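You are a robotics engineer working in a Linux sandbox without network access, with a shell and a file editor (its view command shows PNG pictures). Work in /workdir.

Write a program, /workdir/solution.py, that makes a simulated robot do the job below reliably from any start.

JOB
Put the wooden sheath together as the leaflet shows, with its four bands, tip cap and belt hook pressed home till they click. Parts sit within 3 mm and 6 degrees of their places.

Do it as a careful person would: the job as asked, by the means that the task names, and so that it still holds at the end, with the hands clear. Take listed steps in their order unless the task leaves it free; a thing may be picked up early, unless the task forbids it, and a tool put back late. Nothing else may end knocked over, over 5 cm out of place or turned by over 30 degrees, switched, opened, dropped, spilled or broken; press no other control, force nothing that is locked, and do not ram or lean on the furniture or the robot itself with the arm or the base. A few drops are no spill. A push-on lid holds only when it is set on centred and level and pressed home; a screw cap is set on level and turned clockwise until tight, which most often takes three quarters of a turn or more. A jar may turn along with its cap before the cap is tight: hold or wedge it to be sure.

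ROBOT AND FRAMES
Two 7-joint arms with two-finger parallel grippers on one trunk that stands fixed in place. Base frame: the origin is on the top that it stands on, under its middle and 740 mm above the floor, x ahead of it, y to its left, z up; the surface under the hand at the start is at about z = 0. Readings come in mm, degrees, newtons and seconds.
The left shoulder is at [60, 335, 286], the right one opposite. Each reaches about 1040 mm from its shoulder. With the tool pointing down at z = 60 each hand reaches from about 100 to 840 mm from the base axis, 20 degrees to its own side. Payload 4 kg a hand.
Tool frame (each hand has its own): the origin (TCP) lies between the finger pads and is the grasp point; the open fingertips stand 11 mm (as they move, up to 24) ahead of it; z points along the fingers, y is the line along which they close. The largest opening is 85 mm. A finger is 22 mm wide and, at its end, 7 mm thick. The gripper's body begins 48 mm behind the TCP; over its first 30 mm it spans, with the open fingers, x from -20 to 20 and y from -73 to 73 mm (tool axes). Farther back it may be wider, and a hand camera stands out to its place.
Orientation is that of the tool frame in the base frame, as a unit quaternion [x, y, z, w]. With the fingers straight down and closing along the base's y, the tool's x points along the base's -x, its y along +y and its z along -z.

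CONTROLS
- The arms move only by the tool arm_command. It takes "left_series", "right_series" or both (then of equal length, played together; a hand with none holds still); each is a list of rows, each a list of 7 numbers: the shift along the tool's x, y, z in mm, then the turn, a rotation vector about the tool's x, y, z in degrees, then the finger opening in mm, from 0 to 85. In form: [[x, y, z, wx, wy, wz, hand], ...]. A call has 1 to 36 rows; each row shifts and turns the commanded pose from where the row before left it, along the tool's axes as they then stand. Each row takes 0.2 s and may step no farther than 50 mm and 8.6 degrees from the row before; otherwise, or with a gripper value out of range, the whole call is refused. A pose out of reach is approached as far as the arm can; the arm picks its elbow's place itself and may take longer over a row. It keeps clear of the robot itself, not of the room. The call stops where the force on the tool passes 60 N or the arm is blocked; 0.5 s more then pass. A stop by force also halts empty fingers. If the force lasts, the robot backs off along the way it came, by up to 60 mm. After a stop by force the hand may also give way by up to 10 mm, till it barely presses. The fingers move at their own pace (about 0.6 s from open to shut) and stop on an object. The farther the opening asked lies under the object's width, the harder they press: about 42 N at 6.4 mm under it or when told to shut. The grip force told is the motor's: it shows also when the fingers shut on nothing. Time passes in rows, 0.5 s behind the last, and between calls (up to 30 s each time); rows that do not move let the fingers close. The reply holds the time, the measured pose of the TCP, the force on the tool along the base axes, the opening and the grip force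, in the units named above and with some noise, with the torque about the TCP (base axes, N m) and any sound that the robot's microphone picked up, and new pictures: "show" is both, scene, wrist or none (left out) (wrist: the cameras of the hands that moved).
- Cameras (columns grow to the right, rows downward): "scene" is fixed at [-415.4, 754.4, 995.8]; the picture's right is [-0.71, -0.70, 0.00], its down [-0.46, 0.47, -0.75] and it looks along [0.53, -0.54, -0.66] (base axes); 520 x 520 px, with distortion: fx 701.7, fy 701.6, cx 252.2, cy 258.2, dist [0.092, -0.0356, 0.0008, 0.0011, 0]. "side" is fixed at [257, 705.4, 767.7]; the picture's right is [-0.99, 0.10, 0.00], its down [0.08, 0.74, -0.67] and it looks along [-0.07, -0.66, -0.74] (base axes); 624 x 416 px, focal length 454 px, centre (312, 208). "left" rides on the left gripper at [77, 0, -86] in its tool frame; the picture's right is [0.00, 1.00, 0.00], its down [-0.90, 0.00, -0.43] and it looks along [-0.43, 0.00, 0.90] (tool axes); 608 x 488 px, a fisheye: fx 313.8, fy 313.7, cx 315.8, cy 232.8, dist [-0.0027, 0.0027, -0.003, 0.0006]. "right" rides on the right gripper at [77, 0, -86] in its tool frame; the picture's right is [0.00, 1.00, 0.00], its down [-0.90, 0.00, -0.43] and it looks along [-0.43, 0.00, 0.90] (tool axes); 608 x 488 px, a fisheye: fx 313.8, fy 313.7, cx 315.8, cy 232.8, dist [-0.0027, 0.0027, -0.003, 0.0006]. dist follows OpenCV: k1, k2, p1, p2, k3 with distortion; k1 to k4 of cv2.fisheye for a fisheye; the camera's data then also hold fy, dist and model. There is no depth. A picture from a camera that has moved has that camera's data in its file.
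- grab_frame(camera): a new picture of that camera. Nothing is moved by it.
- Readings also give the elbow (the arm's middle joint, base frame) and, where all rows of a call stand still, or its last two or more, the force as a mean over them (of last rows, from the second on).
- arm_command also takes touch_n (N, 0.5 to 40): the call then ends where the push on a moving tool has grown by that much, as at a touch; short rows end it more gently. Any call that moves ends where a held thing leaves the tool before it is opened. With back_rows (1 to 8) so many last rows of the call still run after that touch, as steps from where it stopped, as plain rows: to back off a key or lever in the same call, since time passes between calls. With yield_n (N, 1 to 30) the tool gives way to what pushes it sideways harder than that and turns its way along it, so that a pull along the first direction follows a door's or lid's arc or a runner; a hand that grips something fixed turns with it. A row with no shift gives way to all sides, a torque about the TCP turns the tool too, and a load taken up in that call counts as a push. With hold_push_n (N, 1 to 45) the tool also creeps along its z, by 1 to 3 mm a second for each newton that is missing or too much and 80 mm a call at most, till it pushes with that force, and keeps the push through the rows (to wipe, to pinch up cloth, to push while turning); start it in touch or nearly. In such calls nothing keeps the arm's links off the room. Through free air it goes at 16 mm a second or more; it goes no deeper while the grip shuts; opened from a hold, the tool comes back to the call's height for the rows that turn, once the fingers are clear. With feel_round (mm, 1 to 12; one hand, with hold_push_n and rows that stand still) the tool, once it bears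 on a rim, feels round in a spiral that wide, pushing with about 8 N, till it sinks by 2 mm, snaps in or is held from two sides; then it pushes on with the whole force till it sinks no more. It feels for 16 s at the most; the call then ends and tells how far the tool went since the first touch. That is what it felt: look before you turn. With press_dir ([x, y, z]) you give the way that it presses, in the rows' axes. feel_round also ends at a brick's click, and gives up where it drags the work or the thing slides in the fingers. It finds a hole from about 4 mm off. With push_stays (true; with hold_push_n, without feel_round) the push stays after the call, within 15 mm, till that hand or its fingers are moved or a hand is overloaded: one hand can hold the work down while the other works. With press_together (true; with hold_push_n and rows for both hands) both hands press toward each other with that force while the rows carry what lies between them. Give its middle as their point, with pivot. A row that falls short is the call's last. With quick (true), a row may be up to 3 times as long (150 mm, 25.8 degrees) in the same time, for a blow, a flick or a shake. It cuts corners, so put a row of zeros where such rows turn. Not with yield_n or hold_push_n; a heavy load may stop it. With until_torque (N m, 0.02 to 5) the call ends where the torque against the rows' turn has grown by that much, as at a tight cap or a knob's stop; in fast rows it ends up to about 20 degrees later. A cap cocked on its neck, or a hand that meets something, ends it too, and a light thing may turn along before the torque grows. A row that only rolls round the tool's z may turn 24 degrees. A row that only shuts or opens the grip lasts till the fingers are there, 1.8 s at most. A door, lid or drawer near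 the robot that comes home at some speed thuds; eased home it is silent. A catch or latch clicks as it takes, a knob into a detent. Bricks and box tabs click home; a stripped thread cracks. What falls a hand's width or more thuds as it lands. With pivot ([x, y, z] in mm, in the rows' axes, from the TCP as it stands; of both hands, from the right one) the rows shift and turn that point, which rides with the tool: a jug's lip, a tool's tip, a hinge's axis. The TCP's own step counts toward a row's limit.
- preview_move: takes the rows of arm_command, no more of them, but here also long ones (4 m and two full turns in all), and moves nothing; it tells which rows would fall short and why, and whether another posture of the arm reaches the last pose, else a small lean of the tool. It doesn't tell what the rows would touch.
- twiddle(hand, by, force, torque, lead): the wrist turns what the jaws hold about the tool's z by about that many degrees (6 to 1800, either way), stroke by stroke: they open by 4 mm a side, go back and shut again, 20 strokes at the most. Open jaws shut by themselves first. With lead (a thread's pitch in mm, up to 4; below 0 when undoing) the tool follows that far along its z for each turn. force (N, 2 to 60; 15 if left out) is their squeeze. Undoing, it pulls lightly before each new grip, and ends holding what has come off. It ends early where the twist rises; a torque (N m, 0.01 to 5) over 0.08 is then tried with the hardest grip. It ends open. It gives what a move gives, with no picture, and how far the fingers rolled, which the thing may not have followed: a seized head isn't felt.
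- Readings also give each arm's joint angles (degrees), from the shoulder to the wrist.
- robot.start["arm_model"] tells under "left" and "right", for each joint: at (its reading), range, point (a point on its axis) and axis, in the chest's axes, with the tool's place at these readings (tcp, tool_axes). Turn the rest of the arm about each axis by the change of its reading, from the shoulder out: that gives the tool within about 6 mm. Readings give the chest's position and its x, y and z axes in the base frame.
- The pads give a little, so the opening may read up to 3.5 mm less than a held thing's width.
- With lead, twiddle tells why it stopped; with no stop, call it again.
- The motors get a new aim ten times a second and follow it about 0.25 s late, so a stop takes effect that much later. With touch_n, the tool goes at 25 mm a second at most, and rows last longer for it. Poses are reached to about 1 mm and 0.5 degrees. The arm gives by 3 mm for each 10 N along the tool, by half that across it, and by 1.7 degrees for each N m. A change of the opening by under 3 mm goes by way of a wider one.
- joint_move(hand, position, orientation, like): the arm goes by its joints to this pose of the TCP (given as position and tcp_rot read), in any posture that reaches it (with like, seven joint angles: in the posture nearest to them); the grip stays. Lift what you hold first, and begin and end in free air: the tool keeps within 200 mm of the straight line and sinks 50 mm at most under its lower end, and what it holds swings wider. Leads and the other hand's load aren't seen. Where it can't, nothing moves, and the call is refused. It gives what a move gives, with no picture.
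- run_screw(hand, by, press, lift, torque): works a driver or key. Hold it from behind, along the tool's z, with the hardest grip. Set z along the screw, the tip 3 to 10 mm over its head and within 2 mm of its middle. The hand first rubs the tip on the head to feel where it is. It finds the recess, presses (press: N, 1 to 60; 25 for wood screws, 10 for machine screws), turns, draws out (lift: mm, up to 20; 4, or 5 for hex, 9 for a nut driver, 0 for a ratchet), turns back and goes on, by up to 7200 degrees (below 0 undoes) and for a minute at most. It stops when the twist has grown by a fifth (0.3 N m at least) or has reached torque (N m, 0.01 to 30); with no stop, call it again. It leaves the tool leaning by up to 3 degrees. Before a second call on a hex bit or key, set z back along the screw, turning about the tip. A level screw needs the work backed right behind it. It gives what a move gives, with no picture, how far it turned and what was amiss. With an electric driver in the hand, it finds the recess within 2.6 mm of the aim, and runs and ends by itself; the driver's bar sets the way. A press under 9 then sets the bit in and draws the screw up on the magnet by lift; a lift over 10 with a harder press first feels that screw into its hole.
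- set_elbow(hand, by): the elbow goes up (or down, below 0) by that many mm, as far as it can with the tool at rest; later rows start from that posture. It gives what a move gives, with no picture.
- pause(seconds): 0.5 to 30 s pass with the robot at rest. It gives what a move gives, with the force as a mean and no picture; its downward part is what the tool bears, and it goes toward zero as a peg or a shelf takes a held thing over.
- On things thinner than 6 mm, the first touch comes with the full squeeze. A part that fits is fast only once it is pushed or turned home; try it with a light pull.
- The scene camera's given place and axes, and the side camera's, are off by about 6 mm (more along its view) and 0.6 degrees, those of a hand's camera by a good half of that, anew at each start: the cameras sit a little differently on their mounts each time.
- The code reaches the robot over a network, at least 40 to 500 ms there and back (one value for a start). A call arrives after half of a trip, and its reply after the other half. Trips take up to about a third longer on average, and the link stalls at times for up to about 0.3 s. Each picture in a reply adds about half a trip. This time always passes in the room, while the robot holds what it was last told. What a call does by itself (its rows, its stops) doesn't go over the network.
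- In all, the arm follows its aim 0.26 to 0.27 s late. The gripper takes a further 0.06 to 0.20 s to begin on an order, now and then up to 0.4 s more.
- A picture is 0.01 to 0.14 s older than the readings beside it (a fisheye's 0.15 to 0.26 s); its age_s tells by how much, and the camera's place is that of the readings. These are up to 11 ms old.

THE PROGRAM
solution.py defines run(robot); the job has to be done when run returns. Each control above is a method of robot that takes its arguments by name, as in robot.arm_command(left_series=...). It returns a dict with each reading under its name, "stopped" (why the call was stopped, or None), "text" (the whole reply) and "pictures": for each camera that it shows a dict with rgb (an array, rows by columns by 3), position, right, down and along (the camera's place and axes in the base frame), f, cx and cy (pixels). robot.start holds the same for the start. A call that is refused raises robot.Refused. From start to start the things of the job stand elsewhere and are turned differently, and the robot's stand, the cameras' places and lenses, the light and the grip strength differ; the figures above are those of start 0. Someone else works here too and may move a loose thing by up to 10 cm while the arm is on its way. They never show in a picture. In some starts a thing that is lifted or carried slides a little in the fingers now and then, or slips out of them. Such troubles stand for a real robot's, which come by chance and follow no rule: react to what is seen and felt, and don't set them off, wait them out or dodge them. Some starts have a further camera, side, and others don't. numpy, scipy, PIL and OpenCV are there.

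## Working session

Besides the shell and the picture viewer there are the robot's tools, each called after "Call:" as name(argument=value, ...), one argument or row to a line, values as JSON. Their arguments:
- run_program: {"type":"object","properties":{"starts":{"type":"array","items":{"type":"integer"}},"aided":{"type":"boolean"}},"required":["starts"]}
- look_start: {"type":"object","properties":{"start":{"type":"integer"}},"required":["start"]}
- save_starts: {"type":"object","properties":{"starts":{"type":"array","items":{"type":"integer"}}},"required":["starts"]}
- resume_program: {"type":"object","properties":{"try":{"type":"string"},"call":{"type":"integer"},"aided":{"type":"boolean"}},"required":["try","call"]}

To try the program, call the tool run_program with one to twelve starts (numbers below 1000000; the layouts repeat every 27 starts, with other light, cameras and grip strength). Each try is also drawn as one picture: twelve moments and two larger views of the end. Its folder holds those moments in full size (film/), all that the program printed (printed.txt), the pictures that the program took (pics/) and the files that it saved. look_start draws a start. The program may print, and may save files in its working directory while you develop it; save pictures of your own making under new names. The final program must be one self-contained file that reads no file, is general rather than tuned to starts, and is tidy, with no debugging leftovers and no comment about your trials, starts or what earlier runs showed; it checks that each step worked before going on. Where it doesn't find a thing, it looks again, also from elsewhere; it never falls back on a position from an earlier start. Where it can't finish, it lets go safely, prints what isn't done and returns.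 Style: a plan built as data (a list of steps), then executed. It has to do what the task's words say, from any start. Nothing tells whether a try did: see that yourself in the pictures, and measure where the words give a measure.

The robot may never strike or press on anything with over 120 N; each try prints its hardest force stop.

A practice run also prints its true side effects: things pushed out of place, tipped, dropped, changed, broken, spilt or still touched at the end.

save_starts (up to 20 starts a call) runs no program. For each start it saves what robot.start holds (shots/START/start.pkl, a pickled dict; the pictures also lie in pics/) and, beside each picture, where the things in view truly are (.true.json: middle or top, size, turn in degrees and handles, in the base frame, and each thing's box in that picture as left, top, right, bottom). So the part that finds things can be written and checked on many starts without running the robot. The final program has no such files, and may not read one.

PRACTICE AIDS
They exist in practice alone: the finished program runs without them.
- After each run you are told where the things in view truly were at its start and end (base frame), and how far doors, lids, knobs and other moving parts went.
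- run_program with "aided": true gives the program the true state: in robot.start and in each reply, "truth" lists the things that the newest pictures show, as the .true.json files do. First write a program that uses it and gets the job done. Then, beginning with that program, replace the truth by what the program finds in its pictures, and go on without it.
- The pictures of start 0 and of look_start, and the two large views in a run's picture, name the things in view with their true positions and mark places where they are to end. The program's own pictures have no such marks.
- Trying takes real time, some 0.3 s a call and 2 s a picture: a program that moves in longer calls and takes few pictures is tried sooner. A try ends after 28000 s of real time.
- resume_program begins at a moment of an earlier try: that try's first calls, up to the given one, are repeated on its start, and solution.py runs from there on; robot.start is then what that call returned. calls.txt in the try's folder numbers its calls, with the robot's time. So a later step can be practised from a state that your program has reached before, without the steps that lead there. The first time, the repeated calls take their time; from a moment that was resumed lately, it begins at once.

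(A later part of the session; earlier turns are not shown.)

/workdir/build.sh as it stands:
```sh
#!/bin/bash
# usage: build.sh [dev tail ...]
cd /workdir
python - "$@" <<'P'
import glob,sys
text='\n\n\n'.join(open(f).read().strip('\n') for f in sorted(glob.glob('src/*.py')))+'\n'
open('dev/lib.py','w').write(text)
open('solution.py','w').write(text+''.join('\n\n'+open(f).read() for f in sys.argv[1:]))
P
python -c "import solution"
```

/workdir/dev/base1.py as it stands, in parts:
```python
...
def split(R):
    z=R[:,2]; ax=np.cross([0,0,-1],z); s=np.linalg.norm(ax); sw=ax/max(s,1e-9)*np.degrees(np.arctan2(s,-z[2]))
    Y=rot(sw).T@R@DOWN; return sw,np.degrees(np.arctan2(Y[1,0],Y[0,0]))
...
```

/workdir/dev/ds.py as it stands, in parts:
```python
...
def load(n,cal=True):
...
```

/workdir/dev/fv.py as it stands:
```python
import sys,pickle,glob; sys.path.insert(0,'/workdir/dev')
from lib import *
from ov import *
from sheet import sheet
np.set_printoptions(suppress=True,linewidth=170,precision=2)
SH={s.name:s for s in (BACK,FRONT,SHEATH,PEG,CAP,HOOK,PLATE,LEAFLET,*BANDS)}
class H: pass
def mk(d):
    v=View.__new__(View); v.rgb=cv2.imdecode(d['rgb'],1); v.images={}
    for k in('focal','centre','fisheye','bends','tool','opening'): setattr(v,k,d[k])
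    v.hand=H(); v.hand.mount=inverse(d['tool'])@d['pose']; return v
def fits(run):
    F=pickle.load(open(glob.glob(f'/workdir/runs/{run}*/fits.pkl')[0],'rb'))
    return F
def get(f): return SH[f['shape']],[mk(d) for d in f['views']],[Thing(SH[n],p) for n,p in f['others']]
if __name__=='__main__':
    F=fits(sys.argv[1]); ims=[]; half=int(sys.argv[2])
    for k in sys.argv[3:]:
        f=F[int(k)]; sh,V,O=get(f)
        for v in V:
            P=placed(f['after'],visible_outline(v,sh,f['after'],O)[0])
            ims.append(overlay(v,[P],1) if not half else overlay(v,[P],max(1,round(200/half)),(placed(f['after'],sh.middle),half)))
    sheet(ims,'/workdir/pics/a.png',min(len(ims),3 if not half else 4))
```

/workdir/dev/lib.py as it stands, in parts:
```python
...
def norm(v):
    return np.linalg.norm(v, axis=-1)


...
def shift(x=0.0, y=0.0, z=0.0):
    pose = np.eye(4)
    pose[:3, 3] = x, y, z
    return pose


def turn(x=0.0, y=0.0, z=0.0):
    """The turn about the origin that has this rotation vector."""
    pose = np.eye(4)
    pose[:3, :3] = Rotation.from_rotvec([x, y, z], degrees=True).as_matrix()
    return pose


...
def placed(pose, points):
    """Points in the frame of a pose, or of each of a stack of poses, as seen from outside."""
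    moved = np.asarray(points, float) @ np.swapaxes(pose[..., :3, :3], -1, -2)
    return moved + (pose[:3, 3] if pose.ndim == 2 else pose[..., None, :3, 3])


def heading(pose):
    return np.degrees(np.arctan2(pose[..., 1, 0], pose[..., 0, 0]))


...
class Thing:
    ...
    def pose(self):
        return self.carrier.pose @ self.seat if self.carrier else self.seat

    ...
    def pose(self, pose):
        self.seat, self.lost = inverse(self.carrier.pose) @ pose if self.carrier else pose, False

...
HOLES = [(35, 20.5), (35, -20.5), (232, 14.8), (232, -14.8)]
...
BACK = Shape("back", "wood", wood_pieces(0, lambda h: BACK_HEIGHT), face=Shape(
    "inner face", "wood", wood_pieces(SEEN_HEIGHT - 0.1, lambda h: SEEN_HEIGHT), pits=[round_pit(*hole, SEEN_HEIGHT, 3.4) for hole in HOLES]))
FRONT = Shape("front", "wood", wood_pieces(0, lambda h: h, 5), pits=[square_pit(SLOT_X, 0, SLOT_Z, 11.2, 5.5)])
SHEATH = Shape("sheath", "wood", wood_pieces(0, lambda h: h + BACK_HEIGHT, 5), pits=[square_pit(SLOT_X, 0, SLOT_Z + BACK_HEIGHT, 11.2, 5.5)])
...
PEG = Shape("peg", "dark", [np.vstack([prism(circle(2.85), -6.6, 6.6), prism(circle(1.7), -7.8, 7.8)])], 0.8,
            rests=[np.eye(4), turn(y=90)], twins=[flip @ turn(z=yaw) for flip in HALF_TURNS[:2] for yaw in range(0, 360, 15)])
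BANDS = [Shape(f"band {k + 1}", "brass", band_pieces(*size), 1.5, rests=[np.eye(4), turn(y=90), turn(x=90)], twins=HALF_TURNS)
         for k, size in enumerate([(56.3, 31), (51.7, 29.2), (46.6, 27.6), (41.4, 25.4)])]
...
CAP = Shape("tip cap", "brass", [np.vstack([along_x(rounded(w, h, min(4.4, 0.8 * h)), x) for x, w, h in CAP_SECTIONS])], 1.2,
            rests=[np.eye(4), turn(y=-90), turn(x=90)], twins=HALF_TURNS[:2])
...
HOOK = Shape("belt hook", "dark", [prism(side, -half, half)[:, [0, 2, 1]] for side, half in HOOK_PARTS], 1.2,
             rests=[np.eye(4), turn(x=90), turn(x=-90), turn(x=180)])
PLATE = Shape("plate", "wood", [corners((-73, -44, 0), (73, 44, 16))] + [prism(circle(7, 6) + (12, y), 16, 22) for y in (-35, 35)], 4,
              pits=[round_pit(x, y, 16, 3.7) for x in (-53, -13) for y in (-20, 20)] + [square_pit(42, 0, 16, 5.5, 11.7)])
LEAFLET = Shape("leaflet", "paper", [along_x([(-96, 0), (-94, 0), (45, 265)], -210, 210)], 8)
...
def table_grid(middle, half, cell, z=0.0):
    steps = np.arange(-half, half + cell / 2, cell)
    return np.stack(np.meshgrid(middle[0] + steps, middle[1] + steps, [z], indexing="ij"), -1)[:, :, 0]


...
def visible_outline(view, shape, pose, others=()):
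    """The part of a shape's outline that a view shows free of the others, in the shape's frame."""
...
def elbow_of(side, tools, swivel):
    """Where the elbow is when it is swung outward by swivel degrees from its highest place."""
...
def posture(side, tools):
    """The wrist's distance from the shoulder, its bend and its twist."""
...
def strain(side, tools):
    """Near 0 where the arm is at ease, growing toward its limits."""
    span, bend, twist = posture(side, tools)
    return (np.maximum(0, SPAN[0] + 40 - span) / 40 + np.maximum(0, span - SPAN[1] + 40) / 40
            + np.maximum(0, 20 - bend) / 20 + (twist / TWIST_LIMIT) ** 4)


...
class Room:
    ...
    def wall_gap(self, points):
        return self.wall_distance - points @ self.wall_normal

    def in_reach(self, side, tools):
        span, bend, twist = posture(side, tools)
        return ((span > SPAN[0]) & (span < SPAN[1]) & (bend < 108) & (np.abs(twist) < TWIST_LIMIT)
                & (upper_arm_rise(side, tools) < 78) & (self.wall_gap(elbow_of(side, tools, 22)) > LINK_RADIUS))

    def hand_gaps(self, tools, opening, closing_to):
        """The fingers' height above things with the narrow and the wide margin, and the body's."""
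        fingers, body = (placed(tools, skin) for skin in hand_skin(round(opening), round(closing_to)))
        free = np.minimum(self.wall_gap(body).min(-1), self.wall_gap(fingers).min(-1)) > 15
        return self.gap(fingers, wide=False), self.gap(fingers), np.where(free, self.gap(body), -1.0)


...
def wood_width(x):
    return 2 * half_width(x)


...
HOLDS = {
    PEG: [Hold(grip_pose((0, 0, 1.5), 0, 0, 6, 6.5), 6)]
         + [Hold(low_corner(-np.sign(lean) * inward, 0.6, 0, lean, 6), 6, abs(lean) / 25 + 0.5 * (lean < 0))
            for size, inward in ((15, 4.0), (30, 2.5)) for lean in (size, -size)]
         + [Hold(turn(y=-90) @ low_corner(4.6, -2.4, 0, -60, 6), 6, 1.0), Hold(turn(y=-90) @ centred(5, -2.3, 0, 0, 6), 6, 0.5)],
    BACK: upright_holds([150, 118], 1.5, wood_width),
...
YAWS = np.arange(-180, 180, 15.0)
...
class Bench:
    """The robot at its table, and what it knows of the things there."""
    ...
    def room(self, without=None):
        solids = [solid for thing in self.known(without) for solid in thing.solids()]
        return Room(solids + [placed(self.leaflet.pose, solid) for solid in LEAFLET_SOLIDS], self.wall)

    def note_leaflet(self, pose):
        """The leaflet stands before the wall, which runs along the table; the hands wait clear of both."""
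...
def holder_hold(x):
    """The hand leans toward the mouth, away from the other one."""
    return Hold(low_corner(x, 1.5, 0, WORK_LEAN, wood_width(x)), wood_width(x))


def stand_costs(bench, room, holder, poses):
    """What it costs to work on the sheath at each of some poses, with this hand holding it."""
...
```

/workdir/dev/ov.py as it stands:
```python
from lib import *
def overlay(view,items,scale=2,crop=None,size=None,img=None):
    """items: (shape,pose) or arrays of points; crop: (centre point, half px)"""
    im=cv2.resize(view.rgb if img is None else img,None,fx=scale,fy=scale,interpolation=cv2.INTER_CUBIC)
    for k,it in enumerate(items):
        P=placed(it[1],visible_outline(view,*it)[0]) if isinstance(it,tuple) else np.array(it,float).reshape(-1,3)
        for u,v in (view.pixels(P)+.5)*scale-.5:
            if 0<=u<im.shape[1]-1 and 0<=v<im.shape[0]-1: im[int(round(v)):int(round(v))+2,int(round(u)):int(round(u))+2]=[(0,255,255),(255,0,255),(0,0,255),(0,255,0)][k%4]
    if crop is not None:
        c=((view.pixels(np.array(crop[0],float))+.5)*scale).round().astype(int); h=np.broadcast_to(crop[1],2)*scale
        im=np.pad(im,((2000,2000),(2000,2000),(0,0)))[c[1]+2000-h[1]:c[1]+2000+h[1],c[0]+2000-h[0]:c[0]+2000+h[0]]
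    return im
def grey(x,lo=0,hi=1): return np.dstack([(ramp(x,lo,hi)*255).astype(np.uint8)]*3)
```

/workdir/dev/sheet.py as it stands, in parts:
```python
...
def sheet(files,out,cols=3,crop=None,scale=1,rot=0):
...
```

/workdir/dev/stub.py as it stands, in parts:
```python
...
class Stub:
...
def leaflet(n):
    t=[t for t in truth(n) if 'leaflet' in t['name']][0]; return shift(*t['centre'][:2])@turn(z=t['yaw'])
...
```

```bash
cd /workdir && sed -n '/lay the front/,$p' runs/029_start3/trace.txt | cut -c1-190
```

```text
== lay the front on the pegs @207 t=319 cpu=47
  take @207 front right lean 0 w49 open 65 cost 0.0 at [325.5  76.5  23.8] yaw -92
    fit#22 confirm front support 0.94 d [-0.1 -0.6  0.0] [-0.0 -0.0 -0.0] at [331.7  62.3   9.2] -91.82 T [332  62   9] -92 0
      211 r [323.6  76.4  25.6] F [ 1.0  1.7 -0.5] w 65.0 touch 
      settle x2 [-0.2 -0.2 -0.2] [-0.2  0.0  0.0]
    fit#23 look_in_hand front support 0.52 d [ 0.1 -0.0 -0.1] [ 0.0  0.4 -0.1] at [165.4  83.3  64.2] -91.06 T [166  83  64] -91 0
    fit#24 confirm back support 0.77 d [-1.1  0.2  0.0] [ 0.0 -0.0 -0.0] at [230.9  84.2   5.5] -91.46 T [231  84   6] -105 90
  sink @220 
      221 r [223.7  98.1  47.6] F [ 0.2  0.1 -1.9] w 49.0 touch 
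      settle x3 [0.2 0.3 0.4] [ 0.2 -0.1 -0.4]
      225 r [224.8  98.7  40.4] F [-0.9  0.7  0.7] w 49.0 touch ['row 7 (right hand): force']
      226 r [221.4  94.3  34.7] F [-0.5 -0.6  6.3] w 49.0  ['the right tool went since the first touch: [-2.5, -4.8, -5.3]', 'row 3 (right hand): it sank and bears again, or is held from two
    fit#25 confirm sheath support 0.93 d [ 4.0 -1.8 -0.0] [ 0.0 -0.0  1.3] at [229.1  80.3  14.7] -90.16 T [229  80  20] -90 0
== slide band 1 on @229 t=355 cpu=48
  take @229 sheath right lean 0 w53 open 69 cost 0.0 at [222.0 129.4  21.6] yaw -90
    fit#26 confirm sheath support 0.86 d [0.4 0.2 0.0] [-0.0  0.0  0.2] at [229.3  80.0  14.7] -89.94 T [229  80  20] -90 0
      233 r [221.2 128.9  24.0] F [-0.2 -0.4  0.2] w 69.4 touch 
      settle x1 [0.4 0.1 0.2] [ 0.4  0.1 -0.1]
  put_down @237 right lean -0 w53 open 69 cost 0.0 at [319.5  99.8  21.6] yaw -135
      240 r [319.4 100.4  25.8] F [ 0.8  0.3 -2.6] w 52.8 touch 
      settle x1 [-0.3 -0.2  1.2] [ 0.1 -0.5 -0.1]
      242 r [319.8  99.2  22.1] F [ 0.3 -0.1 -2.2] w 52.8 touch 
  take @244 band 1 right lean 25 w58 open 74 cost 0.0 at [ 355.0 -213.0   23.7] yaw 122
    fit#27 confirm band 1 support 0.60 d [0.3 0.0 0.0] [ 0.0 -0.0 -0.1] at [ 349.3 -203.9   15.5] -58.03 T [ 349 -204   16] 125 90
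      249 r [ 355.1 -213.5   24.7] F [ 0.5  0.3 -0.3] w 74.5 touch 
      settle x1 [ 0.4  0.2 -0.4] [ 0.1 -0.2 -0.2]
  put_down @253 right lean 25 w58 open 74 cost 0.0 at [270.0 -78.9  23.7] yaw -90
      257 r [270.2 -78.9  26.6] F [0.0 0.1 0.2] w 57.7 touch 
      settle x1 [ 0.2 -0.3  0.4] [ 0.1 -0.0 -0.4]
      259 r [270.4 -78.4  23.0] F [0.1 0.2 1.0] w 57.7 touch ['row 5 (right hand): force']
  take @261 band 1 left lean 25 w58 open 74 cost 0.3 at [ 270.0 -101.1   23.7] yaw 90
    fit#28 confirm band 1 support 0.61 d [-0.2 -0.1  0.0] [ 0.0 -0.0  1.0] at [269.9 -89.8  15.5] -89.00 T [270 -90  16] 132 90
      269 l [ 271.0 -101.1   25.1] F [ 0.2  0.0 -0.2] w 74.3 touch 
      settle x2 [ 0.2 -0.0 -0.9] [ 0.1 -0.3  0.2]
  take @276 sheath right lean 25 w53 open 69 cost 0.3 at [324.8 105.1  24.3] yaw -135
    fit#29 confirm sheath support 0.76 d [0.3 0.4 0.0] [-0.0  0.0 -0.3] at [290.1  59.5  14.7] -135.26 T [290  59  20] -135 0
      281 r [326.1 105.8  25.9] F [-0.4 -0.9  0.0] w 69.4 touch 
      settle x1 [0.1 0.3 0.5] [-0.2  0.4  0.1]
      286 l [141.1 -76.6  62.3] F [-0.1  0.0 -1.4] w 57.7 touch 
    fit#30 look_in_hand sheath support 0.50 d [-0.8  0.0 -0.1] [-0.0 -0.1 -0.2] at [289.5  58.4  60.3] -135.38 T [290  59  65] -135 0
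    fit#31 look_in_hand band 1 support 0.52 d [ 0.2 -0.0 -0.1] [-0.0  0.2  0.0] at [148.9 -68.9  54.8] -135.47 T [149 -69  55] 128 90
      settle x2 [-0.1  0.2  0.4] [ 0.0  0.1 -0.1]
  slide_along @290 [346.4  -0.1  10.3] -> 336.5 9.9
      291 l [154.2 -65.5  62.8] F [1.0 0.3 0.0] w 57.7 touch 
  slide_along @291 [336.3   0.4   9.9] -> 326.5 14.5
      292 l [160.7 -57.9  67.1] F [-1.2  0.2 -0.1] w 57.7 touch 
  slide_along @292 [326.2  -0.4  13.8] -> 180.0 14.5
      293 l [264.4  45.1  66.6] F [-0.9  0.5 -1.3] w 57.7 touch 
  lay_down @293 
      294 l [264.4  44.5  26.5] F [-0.7  0.0 -2.2] w 57.7 touch 
      294 r [325.5 104.5  29.7] F [ 0.6 -0.2 -1.5] w 53.4 touch 
      295 l [264.6  44.5  23.2] F [-0.4 -0.1 -0.6] w 57.7 touch 
      295 r [325.4 104.5  26.3] F [ 0.7  0.0 -1.3] w 53.4 touch 
== press band 1 home @299 t=471 cpu=54
  take @299 sheath right lean 25 w58 open 74 cost 0.6 at [369.9 148.4  25.0] yaw -135
    fit#32 confirm sheath support 0.56 d [-0.2  0.4  0.0] [-0.0 -0.0  0.2] at [289.9  58.7  16.2] -135.21 T [290  59  22] -135 0
      310 r [369.1 148.9  26.0] F [-0.1  1.0  0.3] w 73.7 touch 
      settle x1 [ 0.3 -0.5 -0.1] [ 0.0 -0.0 -0.3]
      315 l [327.3 235.0  80.1] F [ 0.2  3.3 -1.5] w 74.5  ['stops so far: 1, the hardest at 64 N', 'row 9 (left hand): the force on the tool passed its limit at 64 N (the readings are from 
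  TROUBLE the left arm was stopped on its way @315
```

```bash
cd /workdir && ls runs/029_start3/film runs/029_start3/*.pkl; cat dev/stub.py dev/sheet.py; tail -8 runs/029_start3/calls.txt
```

```text
runs/029_start3/fits.pkl
runs/029_start3/state_132.pkl
runs/029_start3/state_150.pkl
runs/029_start3/state_170.pkl
runs/029_start3/state_188.pkl
runs/029_start3/state_207.pkl
runs/029_start3/state_229.pkl
runs/029_start3/state_299.pkl
runs/029_start3/views.pkl

runs/029_start3/film:
00_0s.png
01_26s.png
02_49s.png
03_75s.png
04_104s.png
05_132s.png
06_171s.png
07_216s.png
08_268s.png
09_332s.png
10_413s.png
11_507s.png
import sys,pickle,glob; sys.path.insert(0,'/workdir/dev')
from lib import *
from lay import truth
np.set_printoptions(suppress=True,linewidth=160,precision=1)
class Stub:
    class Refused(Exception): pass
    def __init__(s,n):
        s.start=pickle.load(open(f'/workdir/shots/{n}/start.pkl','rb')); s.state=dict(s.start); s.T={}; s.rows=0
        for h in('left','right'):
            T=shift(*s.start[h+'_position']); T[:3,:3]=Rotation.from_quat(s.start[h+'_tcp_rot']).as_matrix(); s.T[h]=T
    def arm_command(s,**kw):
        s.state=dict(s.state)
        for h,side in(('left',1),('right',-1)):
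            for r in kw.get(h+'_series',[]):
                assert norm(np.array(r[:3]))<=50 and norm(np.array(r[3:6]))<=8.6
                s.T[h]=s.T[h]@from_six(r[:6]); s.state[h+'_gripper_width']=r[6]; s.rows+=1
            T=s.T[h]; s.state.update({h+'_position':T[:3,3],h+'_tcp_rot':Rotation.from_matrix(T[:3,:3]).as_quat(),h+'_elbow':elbow_of(side,T,10)})
        return s.state
    def preview_move(s,**kw): return {'text':'ok'}
    def set_elbow(s,**kw): return s.state
    def grab_frame(s,camera): return s.start
def leaflet(n):
    t=[t for t in truth(n) if 'leaflet' in t['name']][0]; return shift(*t['centre'][:2])@turn(z=t['yaw'])
if __name__=='__main__':
    for n in range(27):
        b=Bench(Stub(n)); b.note_leaflet(leaflet(n)); out=[]
        for h in b.hands:
            b=Bench(Stub(n)); b.note_leaflet(leaflet(n)); h=b.hands[h.side<0]
            try: b.park(h); b.park(h.other); out.append(b.rig.robot.rows)
            except Trouble as e: out.append(str(e))
        print(n,[b.parks[h][:3,3].round().tolist() for h in b.hands],out)
import sys,glob
from PIL import Image, ImageDraw
def sheet(files,out,cols=3,crop=None,scale=1,rot=0):
    ims=[]
    for f in files:
        im=Image.open(f).convert('RGB') if isinstance(f,str) else Image.fromarray(f)
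        if crop: im=im.crop(crop)
        if rot: im=im.rotate(rot)
        if scale!=1: im=im.resize((int(im.width*scale),int(im.height*scale)),Image.BICUBIC)
        if isinstance(f,str): ImageDraw.Draw(im).text((2,2),f.split('/')[-1],fill=(255,255,0))
        ims.append(im)
    w=max(i.width for i in ims);h=max(i.height for i in ims)
    S=Image.new('RGB',(w*cols,h*((len(ims)+cols-1)//cols)))
    for k,i in enumerate(ims): S.paste(i,(w*(k%cols),h*(k//cols)))
    S.save(out)
308 492.8 s arm_command
309 492.9 s grab_frame
310 496.3 s arm_command
311 497.3 s arm_command
312 499.2 s arm_command
313 501.0 s preview_move
314 504.4 s arm_command
315 506.9 s arm_command
```

View /workdir/runs/029_start3/film.png

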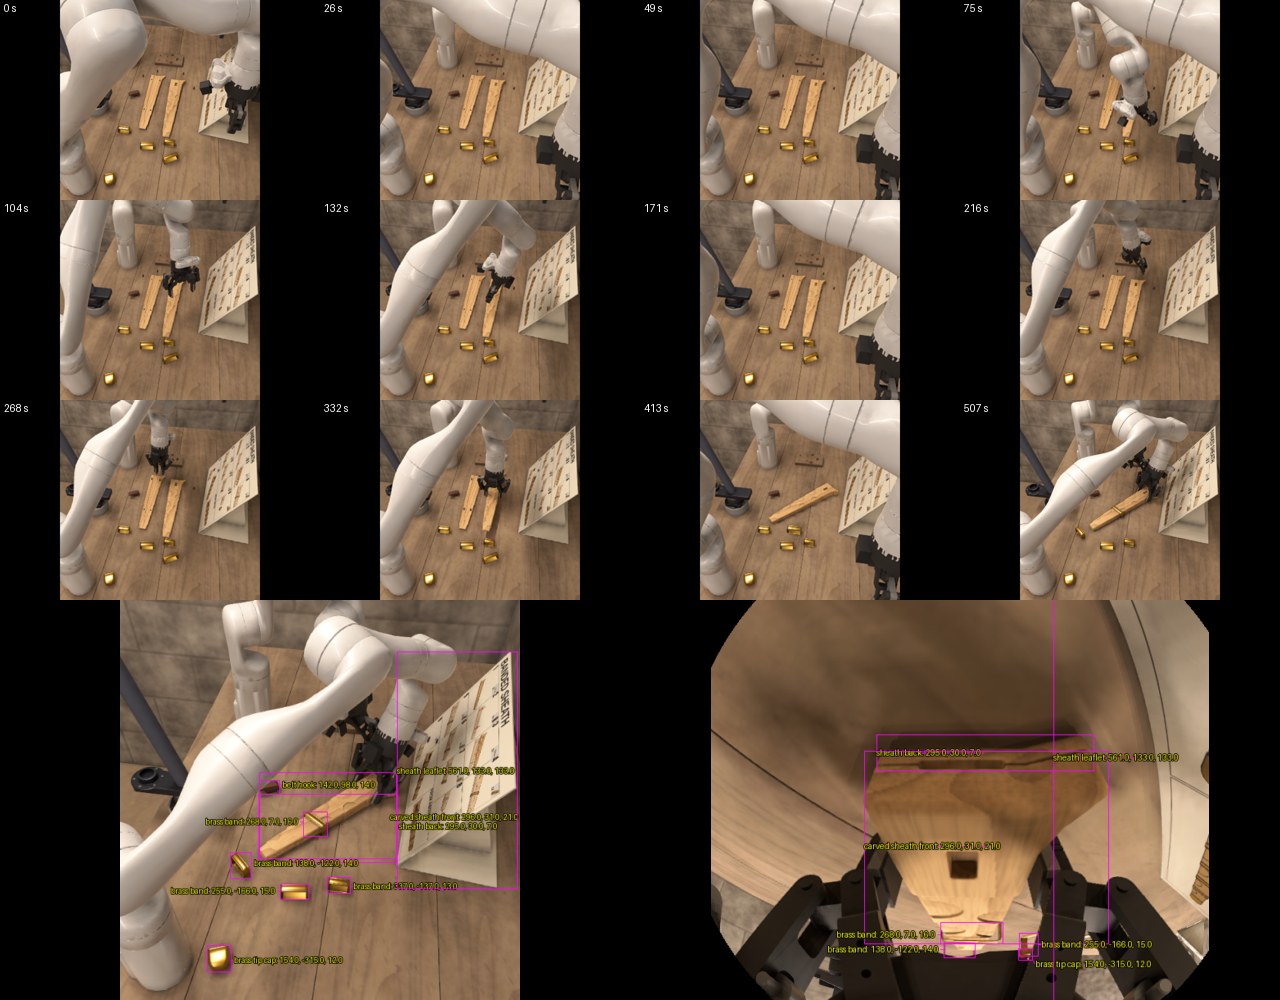

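```bash
cd /workdir && ./build.sh dev/trace.py && cat > dev/st.py <<'E'
from stub import *
import lib
_SH = {s.name: s for s in (BACK, FRONT, SHEATH, PEG, CAP, HOOK, PLATE, LEAFLET, *BANDS)}
def _all(b): return [b.body, b.front, b.hook, *b.pegs, *b.brass, b.plate, b.leaflet]
def state(f):
    n=int(f.split('start')[1].split('/')[0])%27; b=Bench(Stub(n)); S = pickle.load(open(f, 'rb')); A = _all(b)
    for t, (n, seat, lost, home, c, _) in zip(A, S['things']): t.shape, t.seat, t.lost, t.home, t.carrier = _SH[n], seat, lost, home, None if c is None else A[c]
    b.things = [t for t, s in zip(A, S['things']) if s[-1]]; b.note_leaflet(b.leaflet.pose); b.surveyed = True; b.active = b.hands[S['active']]
    return b
E
cat > dev/c4.py <<'E'
from st import *
for f in ('runs/029_start3/state_229.pkl','runs/029_start13/state_234.pkl'):
    b=state(f); room=b.room(b.body); print(b.wall, b.leaflet.pose[:3,3])
    spots = table_grid((440, 0), 300, 30).reshape(-1, 3)
    poses = (np.array([shift(*spot) for spot in spots])[:, None] @ np.array([turn(z=yaw) @ SHEATH.rests[0] for yaw in YAWS])).reshape(-1, 4, 4)
    for h in b.hands:
        c=stand_costs(b,room,h,poses); print(h.name,[(placed(poses[i],SHEATH.middle)[:2].round().tolist(),round(heading(poses[i])),round(c[i],1)) for i in np.argsort(c)[:5]])
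    P=shift(345,-20)@turn(z=-90)@SHEATH.rests[0]; L,R=b.hands
    for h,t,w in [(L,holder_hold(x).pose,wood_width(x)) for x in (42,106,166)]+[(R,shift(x,0,14)@HOLDS[BANDS[0]][0].pose,58) for x in (77,142,207,267,360)]:
        T=P@t; print(h.name,T[:3,3],np.array(posture(h.side,T)),room.in_reach(h.side,T),round(float(room.wall_gap(elbow_of(h.side,T,22)))),np.array(room.hand_gaps(T,w+8,w)),round(float(strain(h.side,T)),2))
E
python dev/c4.py
```

```text
(array([1., 0., 0.]), np.float64(686.7133296456919)) [561.  132.9  -0. ]
left [([200.0, 180.0], -180, np.float64(1.8)), ([200.0, 150.0], 165, np.float64(1.8)), ([170.0, 180.0], -180, np.float64(1.9)), ([200.0, 180.0], -165, np.float64(2.0)), ([230.0, 180.0], -165, np.float64(2.1))]
right [([290.0, 60.0], -135, np.float64(1.7)), ([350.0, 150.0], 90, np.float64(4.2)), ([350.0, 120.0], 90, np.float64(4.3)), ([380.0, 150.0], 90, np.float64(4.3)), ([350.0, 90.0], 90, np.float64(4.3))]
left [337.7 100.1  23.5] [297.2  23.5 111.9] True 339 [ 1.6  1.6 58.3] 0.29
left [337.7  36.5  24.3] [325.   21.4 123.2] True 338 [ 1.5  1.5 59.1] 0.43
left [337.8 -23.1  25.1] [359.5  19.1 132. ] True 343 [ 1.6  1.6 59.8] 0.61
right [337.7  55.9  22.2] [ 380.9   18.  -136.1] True 344 [ 0.2  0.2 56.9] 0.74
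right [337.8  -9.1  22.2] [ 339.9   20.4 -127.4] True 338 [ 0.2  0.2 31.5] 0.49
right [337.8 -74.1  22.2] [ 307.2   22.7 -116.7] True 337 [ 0.2  0.2 25.9] 0.35
right [ 337.8 -134.1   22.2] [ 287.    24.3 -105.1] True 343 [  0.2 -25.2  28. ] 0.46
right [ 337.8 -227.1   22.2] [279.2  25.4 -86. ] True 375 [  0.2 -21.5  43.1] 0.52
(array([1., 0., 0.]), np.float64(634.748796476758)) [525.9  19.3   0. ]
left [([140.0, 120.0], -180, np.float64(1.6)), ([170.0, 150.0], -180, np.float64(1.7)), ([140.0, 120.0], 165, np.float64(1.7)), ([170.0, 120.0], -180, np.float64(1.7)), ([140.0, 90.0], 165, np.float64(1.8))]
right [([200.0, 30.0], -45, np.float64(1.2)), ([170.0, 60.0], -45, np.float64(1.3)), ([140.0, 90.0], -45, np.float64(1.3)), ([260.0, 30.0], -135, np.float64(1.5)), ([140.0, 90.0], -30, np.float64(1.6))]
left [337.7 100.1  23.5] [297.2  23.5 111.9] True 287 [ 1.6  1.6 58.3] 0.29
left [337.7  36.5  24.3] [325.   21.4 123.2] True 287 [ 1.5  1.5 59.1] 0.43
left [337.8 -23.1  25.1] [359.5  19.1 132. ] True 291 [ 1.6  1.6 59.8] 0.61
right [337.7  55.9  22.2] [ 380.9   18.  -136.1] True 292 [ 0.2  0.2 56.9] 0.74
right [337.8  -9.1  22.2] [ 339.9   20.4 -127.4] True 286 [ 0.2  0.2 56.9] 0.49
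right [337.8 -74.1  22.2] [ 307.2   22.7 -116.7] True 285 [ 0.2  0.2 31.5] 0.35
right [ 337.8 -134.1   22.2] [ 287.    24.3 -105.1] True 291 [ 0.2  0.2 25.9] 0.46
right [ 337.8 -227.1   22.2] [279.2  25.4 -86. ] True 323 [-25.4 -30.8  26.2] 0.52
```

```bash
cd /workdir && cat > dev/c5.py <<'E'
from fv import *
ims=[]
for run in ('029_start13','029_start3'):
  F=fits(run)
  for k,f in enumerate(F):
    if f['who']=='look_in_hand' and f['shape']=='peg':
        g=F[k+1]; sh,V,O=get(g); v=V[0]; peg=placed(f['after'],PEG.middle)
        hs=placed(g['after'],[(x,y,10) for x,y in HOLES]); h=hs[norm((hs-peg)[:,:2]).argmin()]
        P=placed(g['after'],visible_outline(v,sh,g['after'],O)[0])
        ims.append(overlay(v,[P,(PEG,f['after'])],4,(h,50)))
sheet(ims,'pics/a.png',4)
E
python dev/c5.py; grep -A6 "  sink" runs/029_start3/trace.txt | grep -v "==" | cut -c1-150 | head -24
```

```text
  sink @143 
      144 r [203.9 208.0  48.4] F [ 0.0 -0.8  0.1] w 6.0 touch 
      settle x2 [-0.1  0.1  0.1] [ 0.2  0.1 -0.1]
      147 r [204.3 208.2  38.1] F [ 0.0 -0.1  2.5] w 6.0 touch 
    fit#9 confirm back support 0.88 d [ 0.2 -0.3  0.0] [-0.0  0.0 -0.1] at [230.8  85.1   5.5] -91.48 T [231  85   6] -102 90
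  take @150 peg right lean 0 w6 open 22 cost 0.0 at [155.6 233.3  33.4] yaw -103
--
  sink @161 
      162 r [245.7 207.5  49.3] F [-0.3 -0.2  0.1] w 5.9 touch 
      settle x4 [-0.1  0.2 -0.1] [-0.1  0.4 -0.4]
      167 r [245.0 207.8  37.7] F [ 0.0  0.2 -0.1] w 5.9 touch 
    fit#13 confirm back support 0.94 d [0.3 0.2 0.0] [-0.0  0.0  0.0] at [230.8  85.1   5.5] -91.42 T [231  85   6] -105 90
  take @170 peg right lean 0 w6 open 22 cost 0.0 at [412.6 183.6  33.4] yaw -118
--
  sink @181 
      182 r [232.3  11.8  49.6] F [0.9 0.0 0.1] w 5.9 touch 
      settle x2 [-0.2  0.2 -0.4] [-0.0  0.1 -0.0]
      185 r [233.5  11.1  38.2] F [-0.8 -0.7  0.1] w 5.9 touch ['row 7 (right hand): force']
    fit#17 confirm back support 0.97 d [ 0.6  0.3 -0.0] [ 0.0 -0.0 -0.0] at [231.1  84.6   5.5] -91.43 T [231  85   6] -108 90
  take @188 peg right lean 0 w6 open 22 cost 0.0 at [221.5 281.1  33.4] yaw -108
--
  sink @199 
      200 r [201.9  13.4  49.0] F [ 0.0 -0.3 -0.4] w 6.2 touch 
      settle x3 [-0.0  0.1  0.1] [ 0.1 -0.1  0.1]
```

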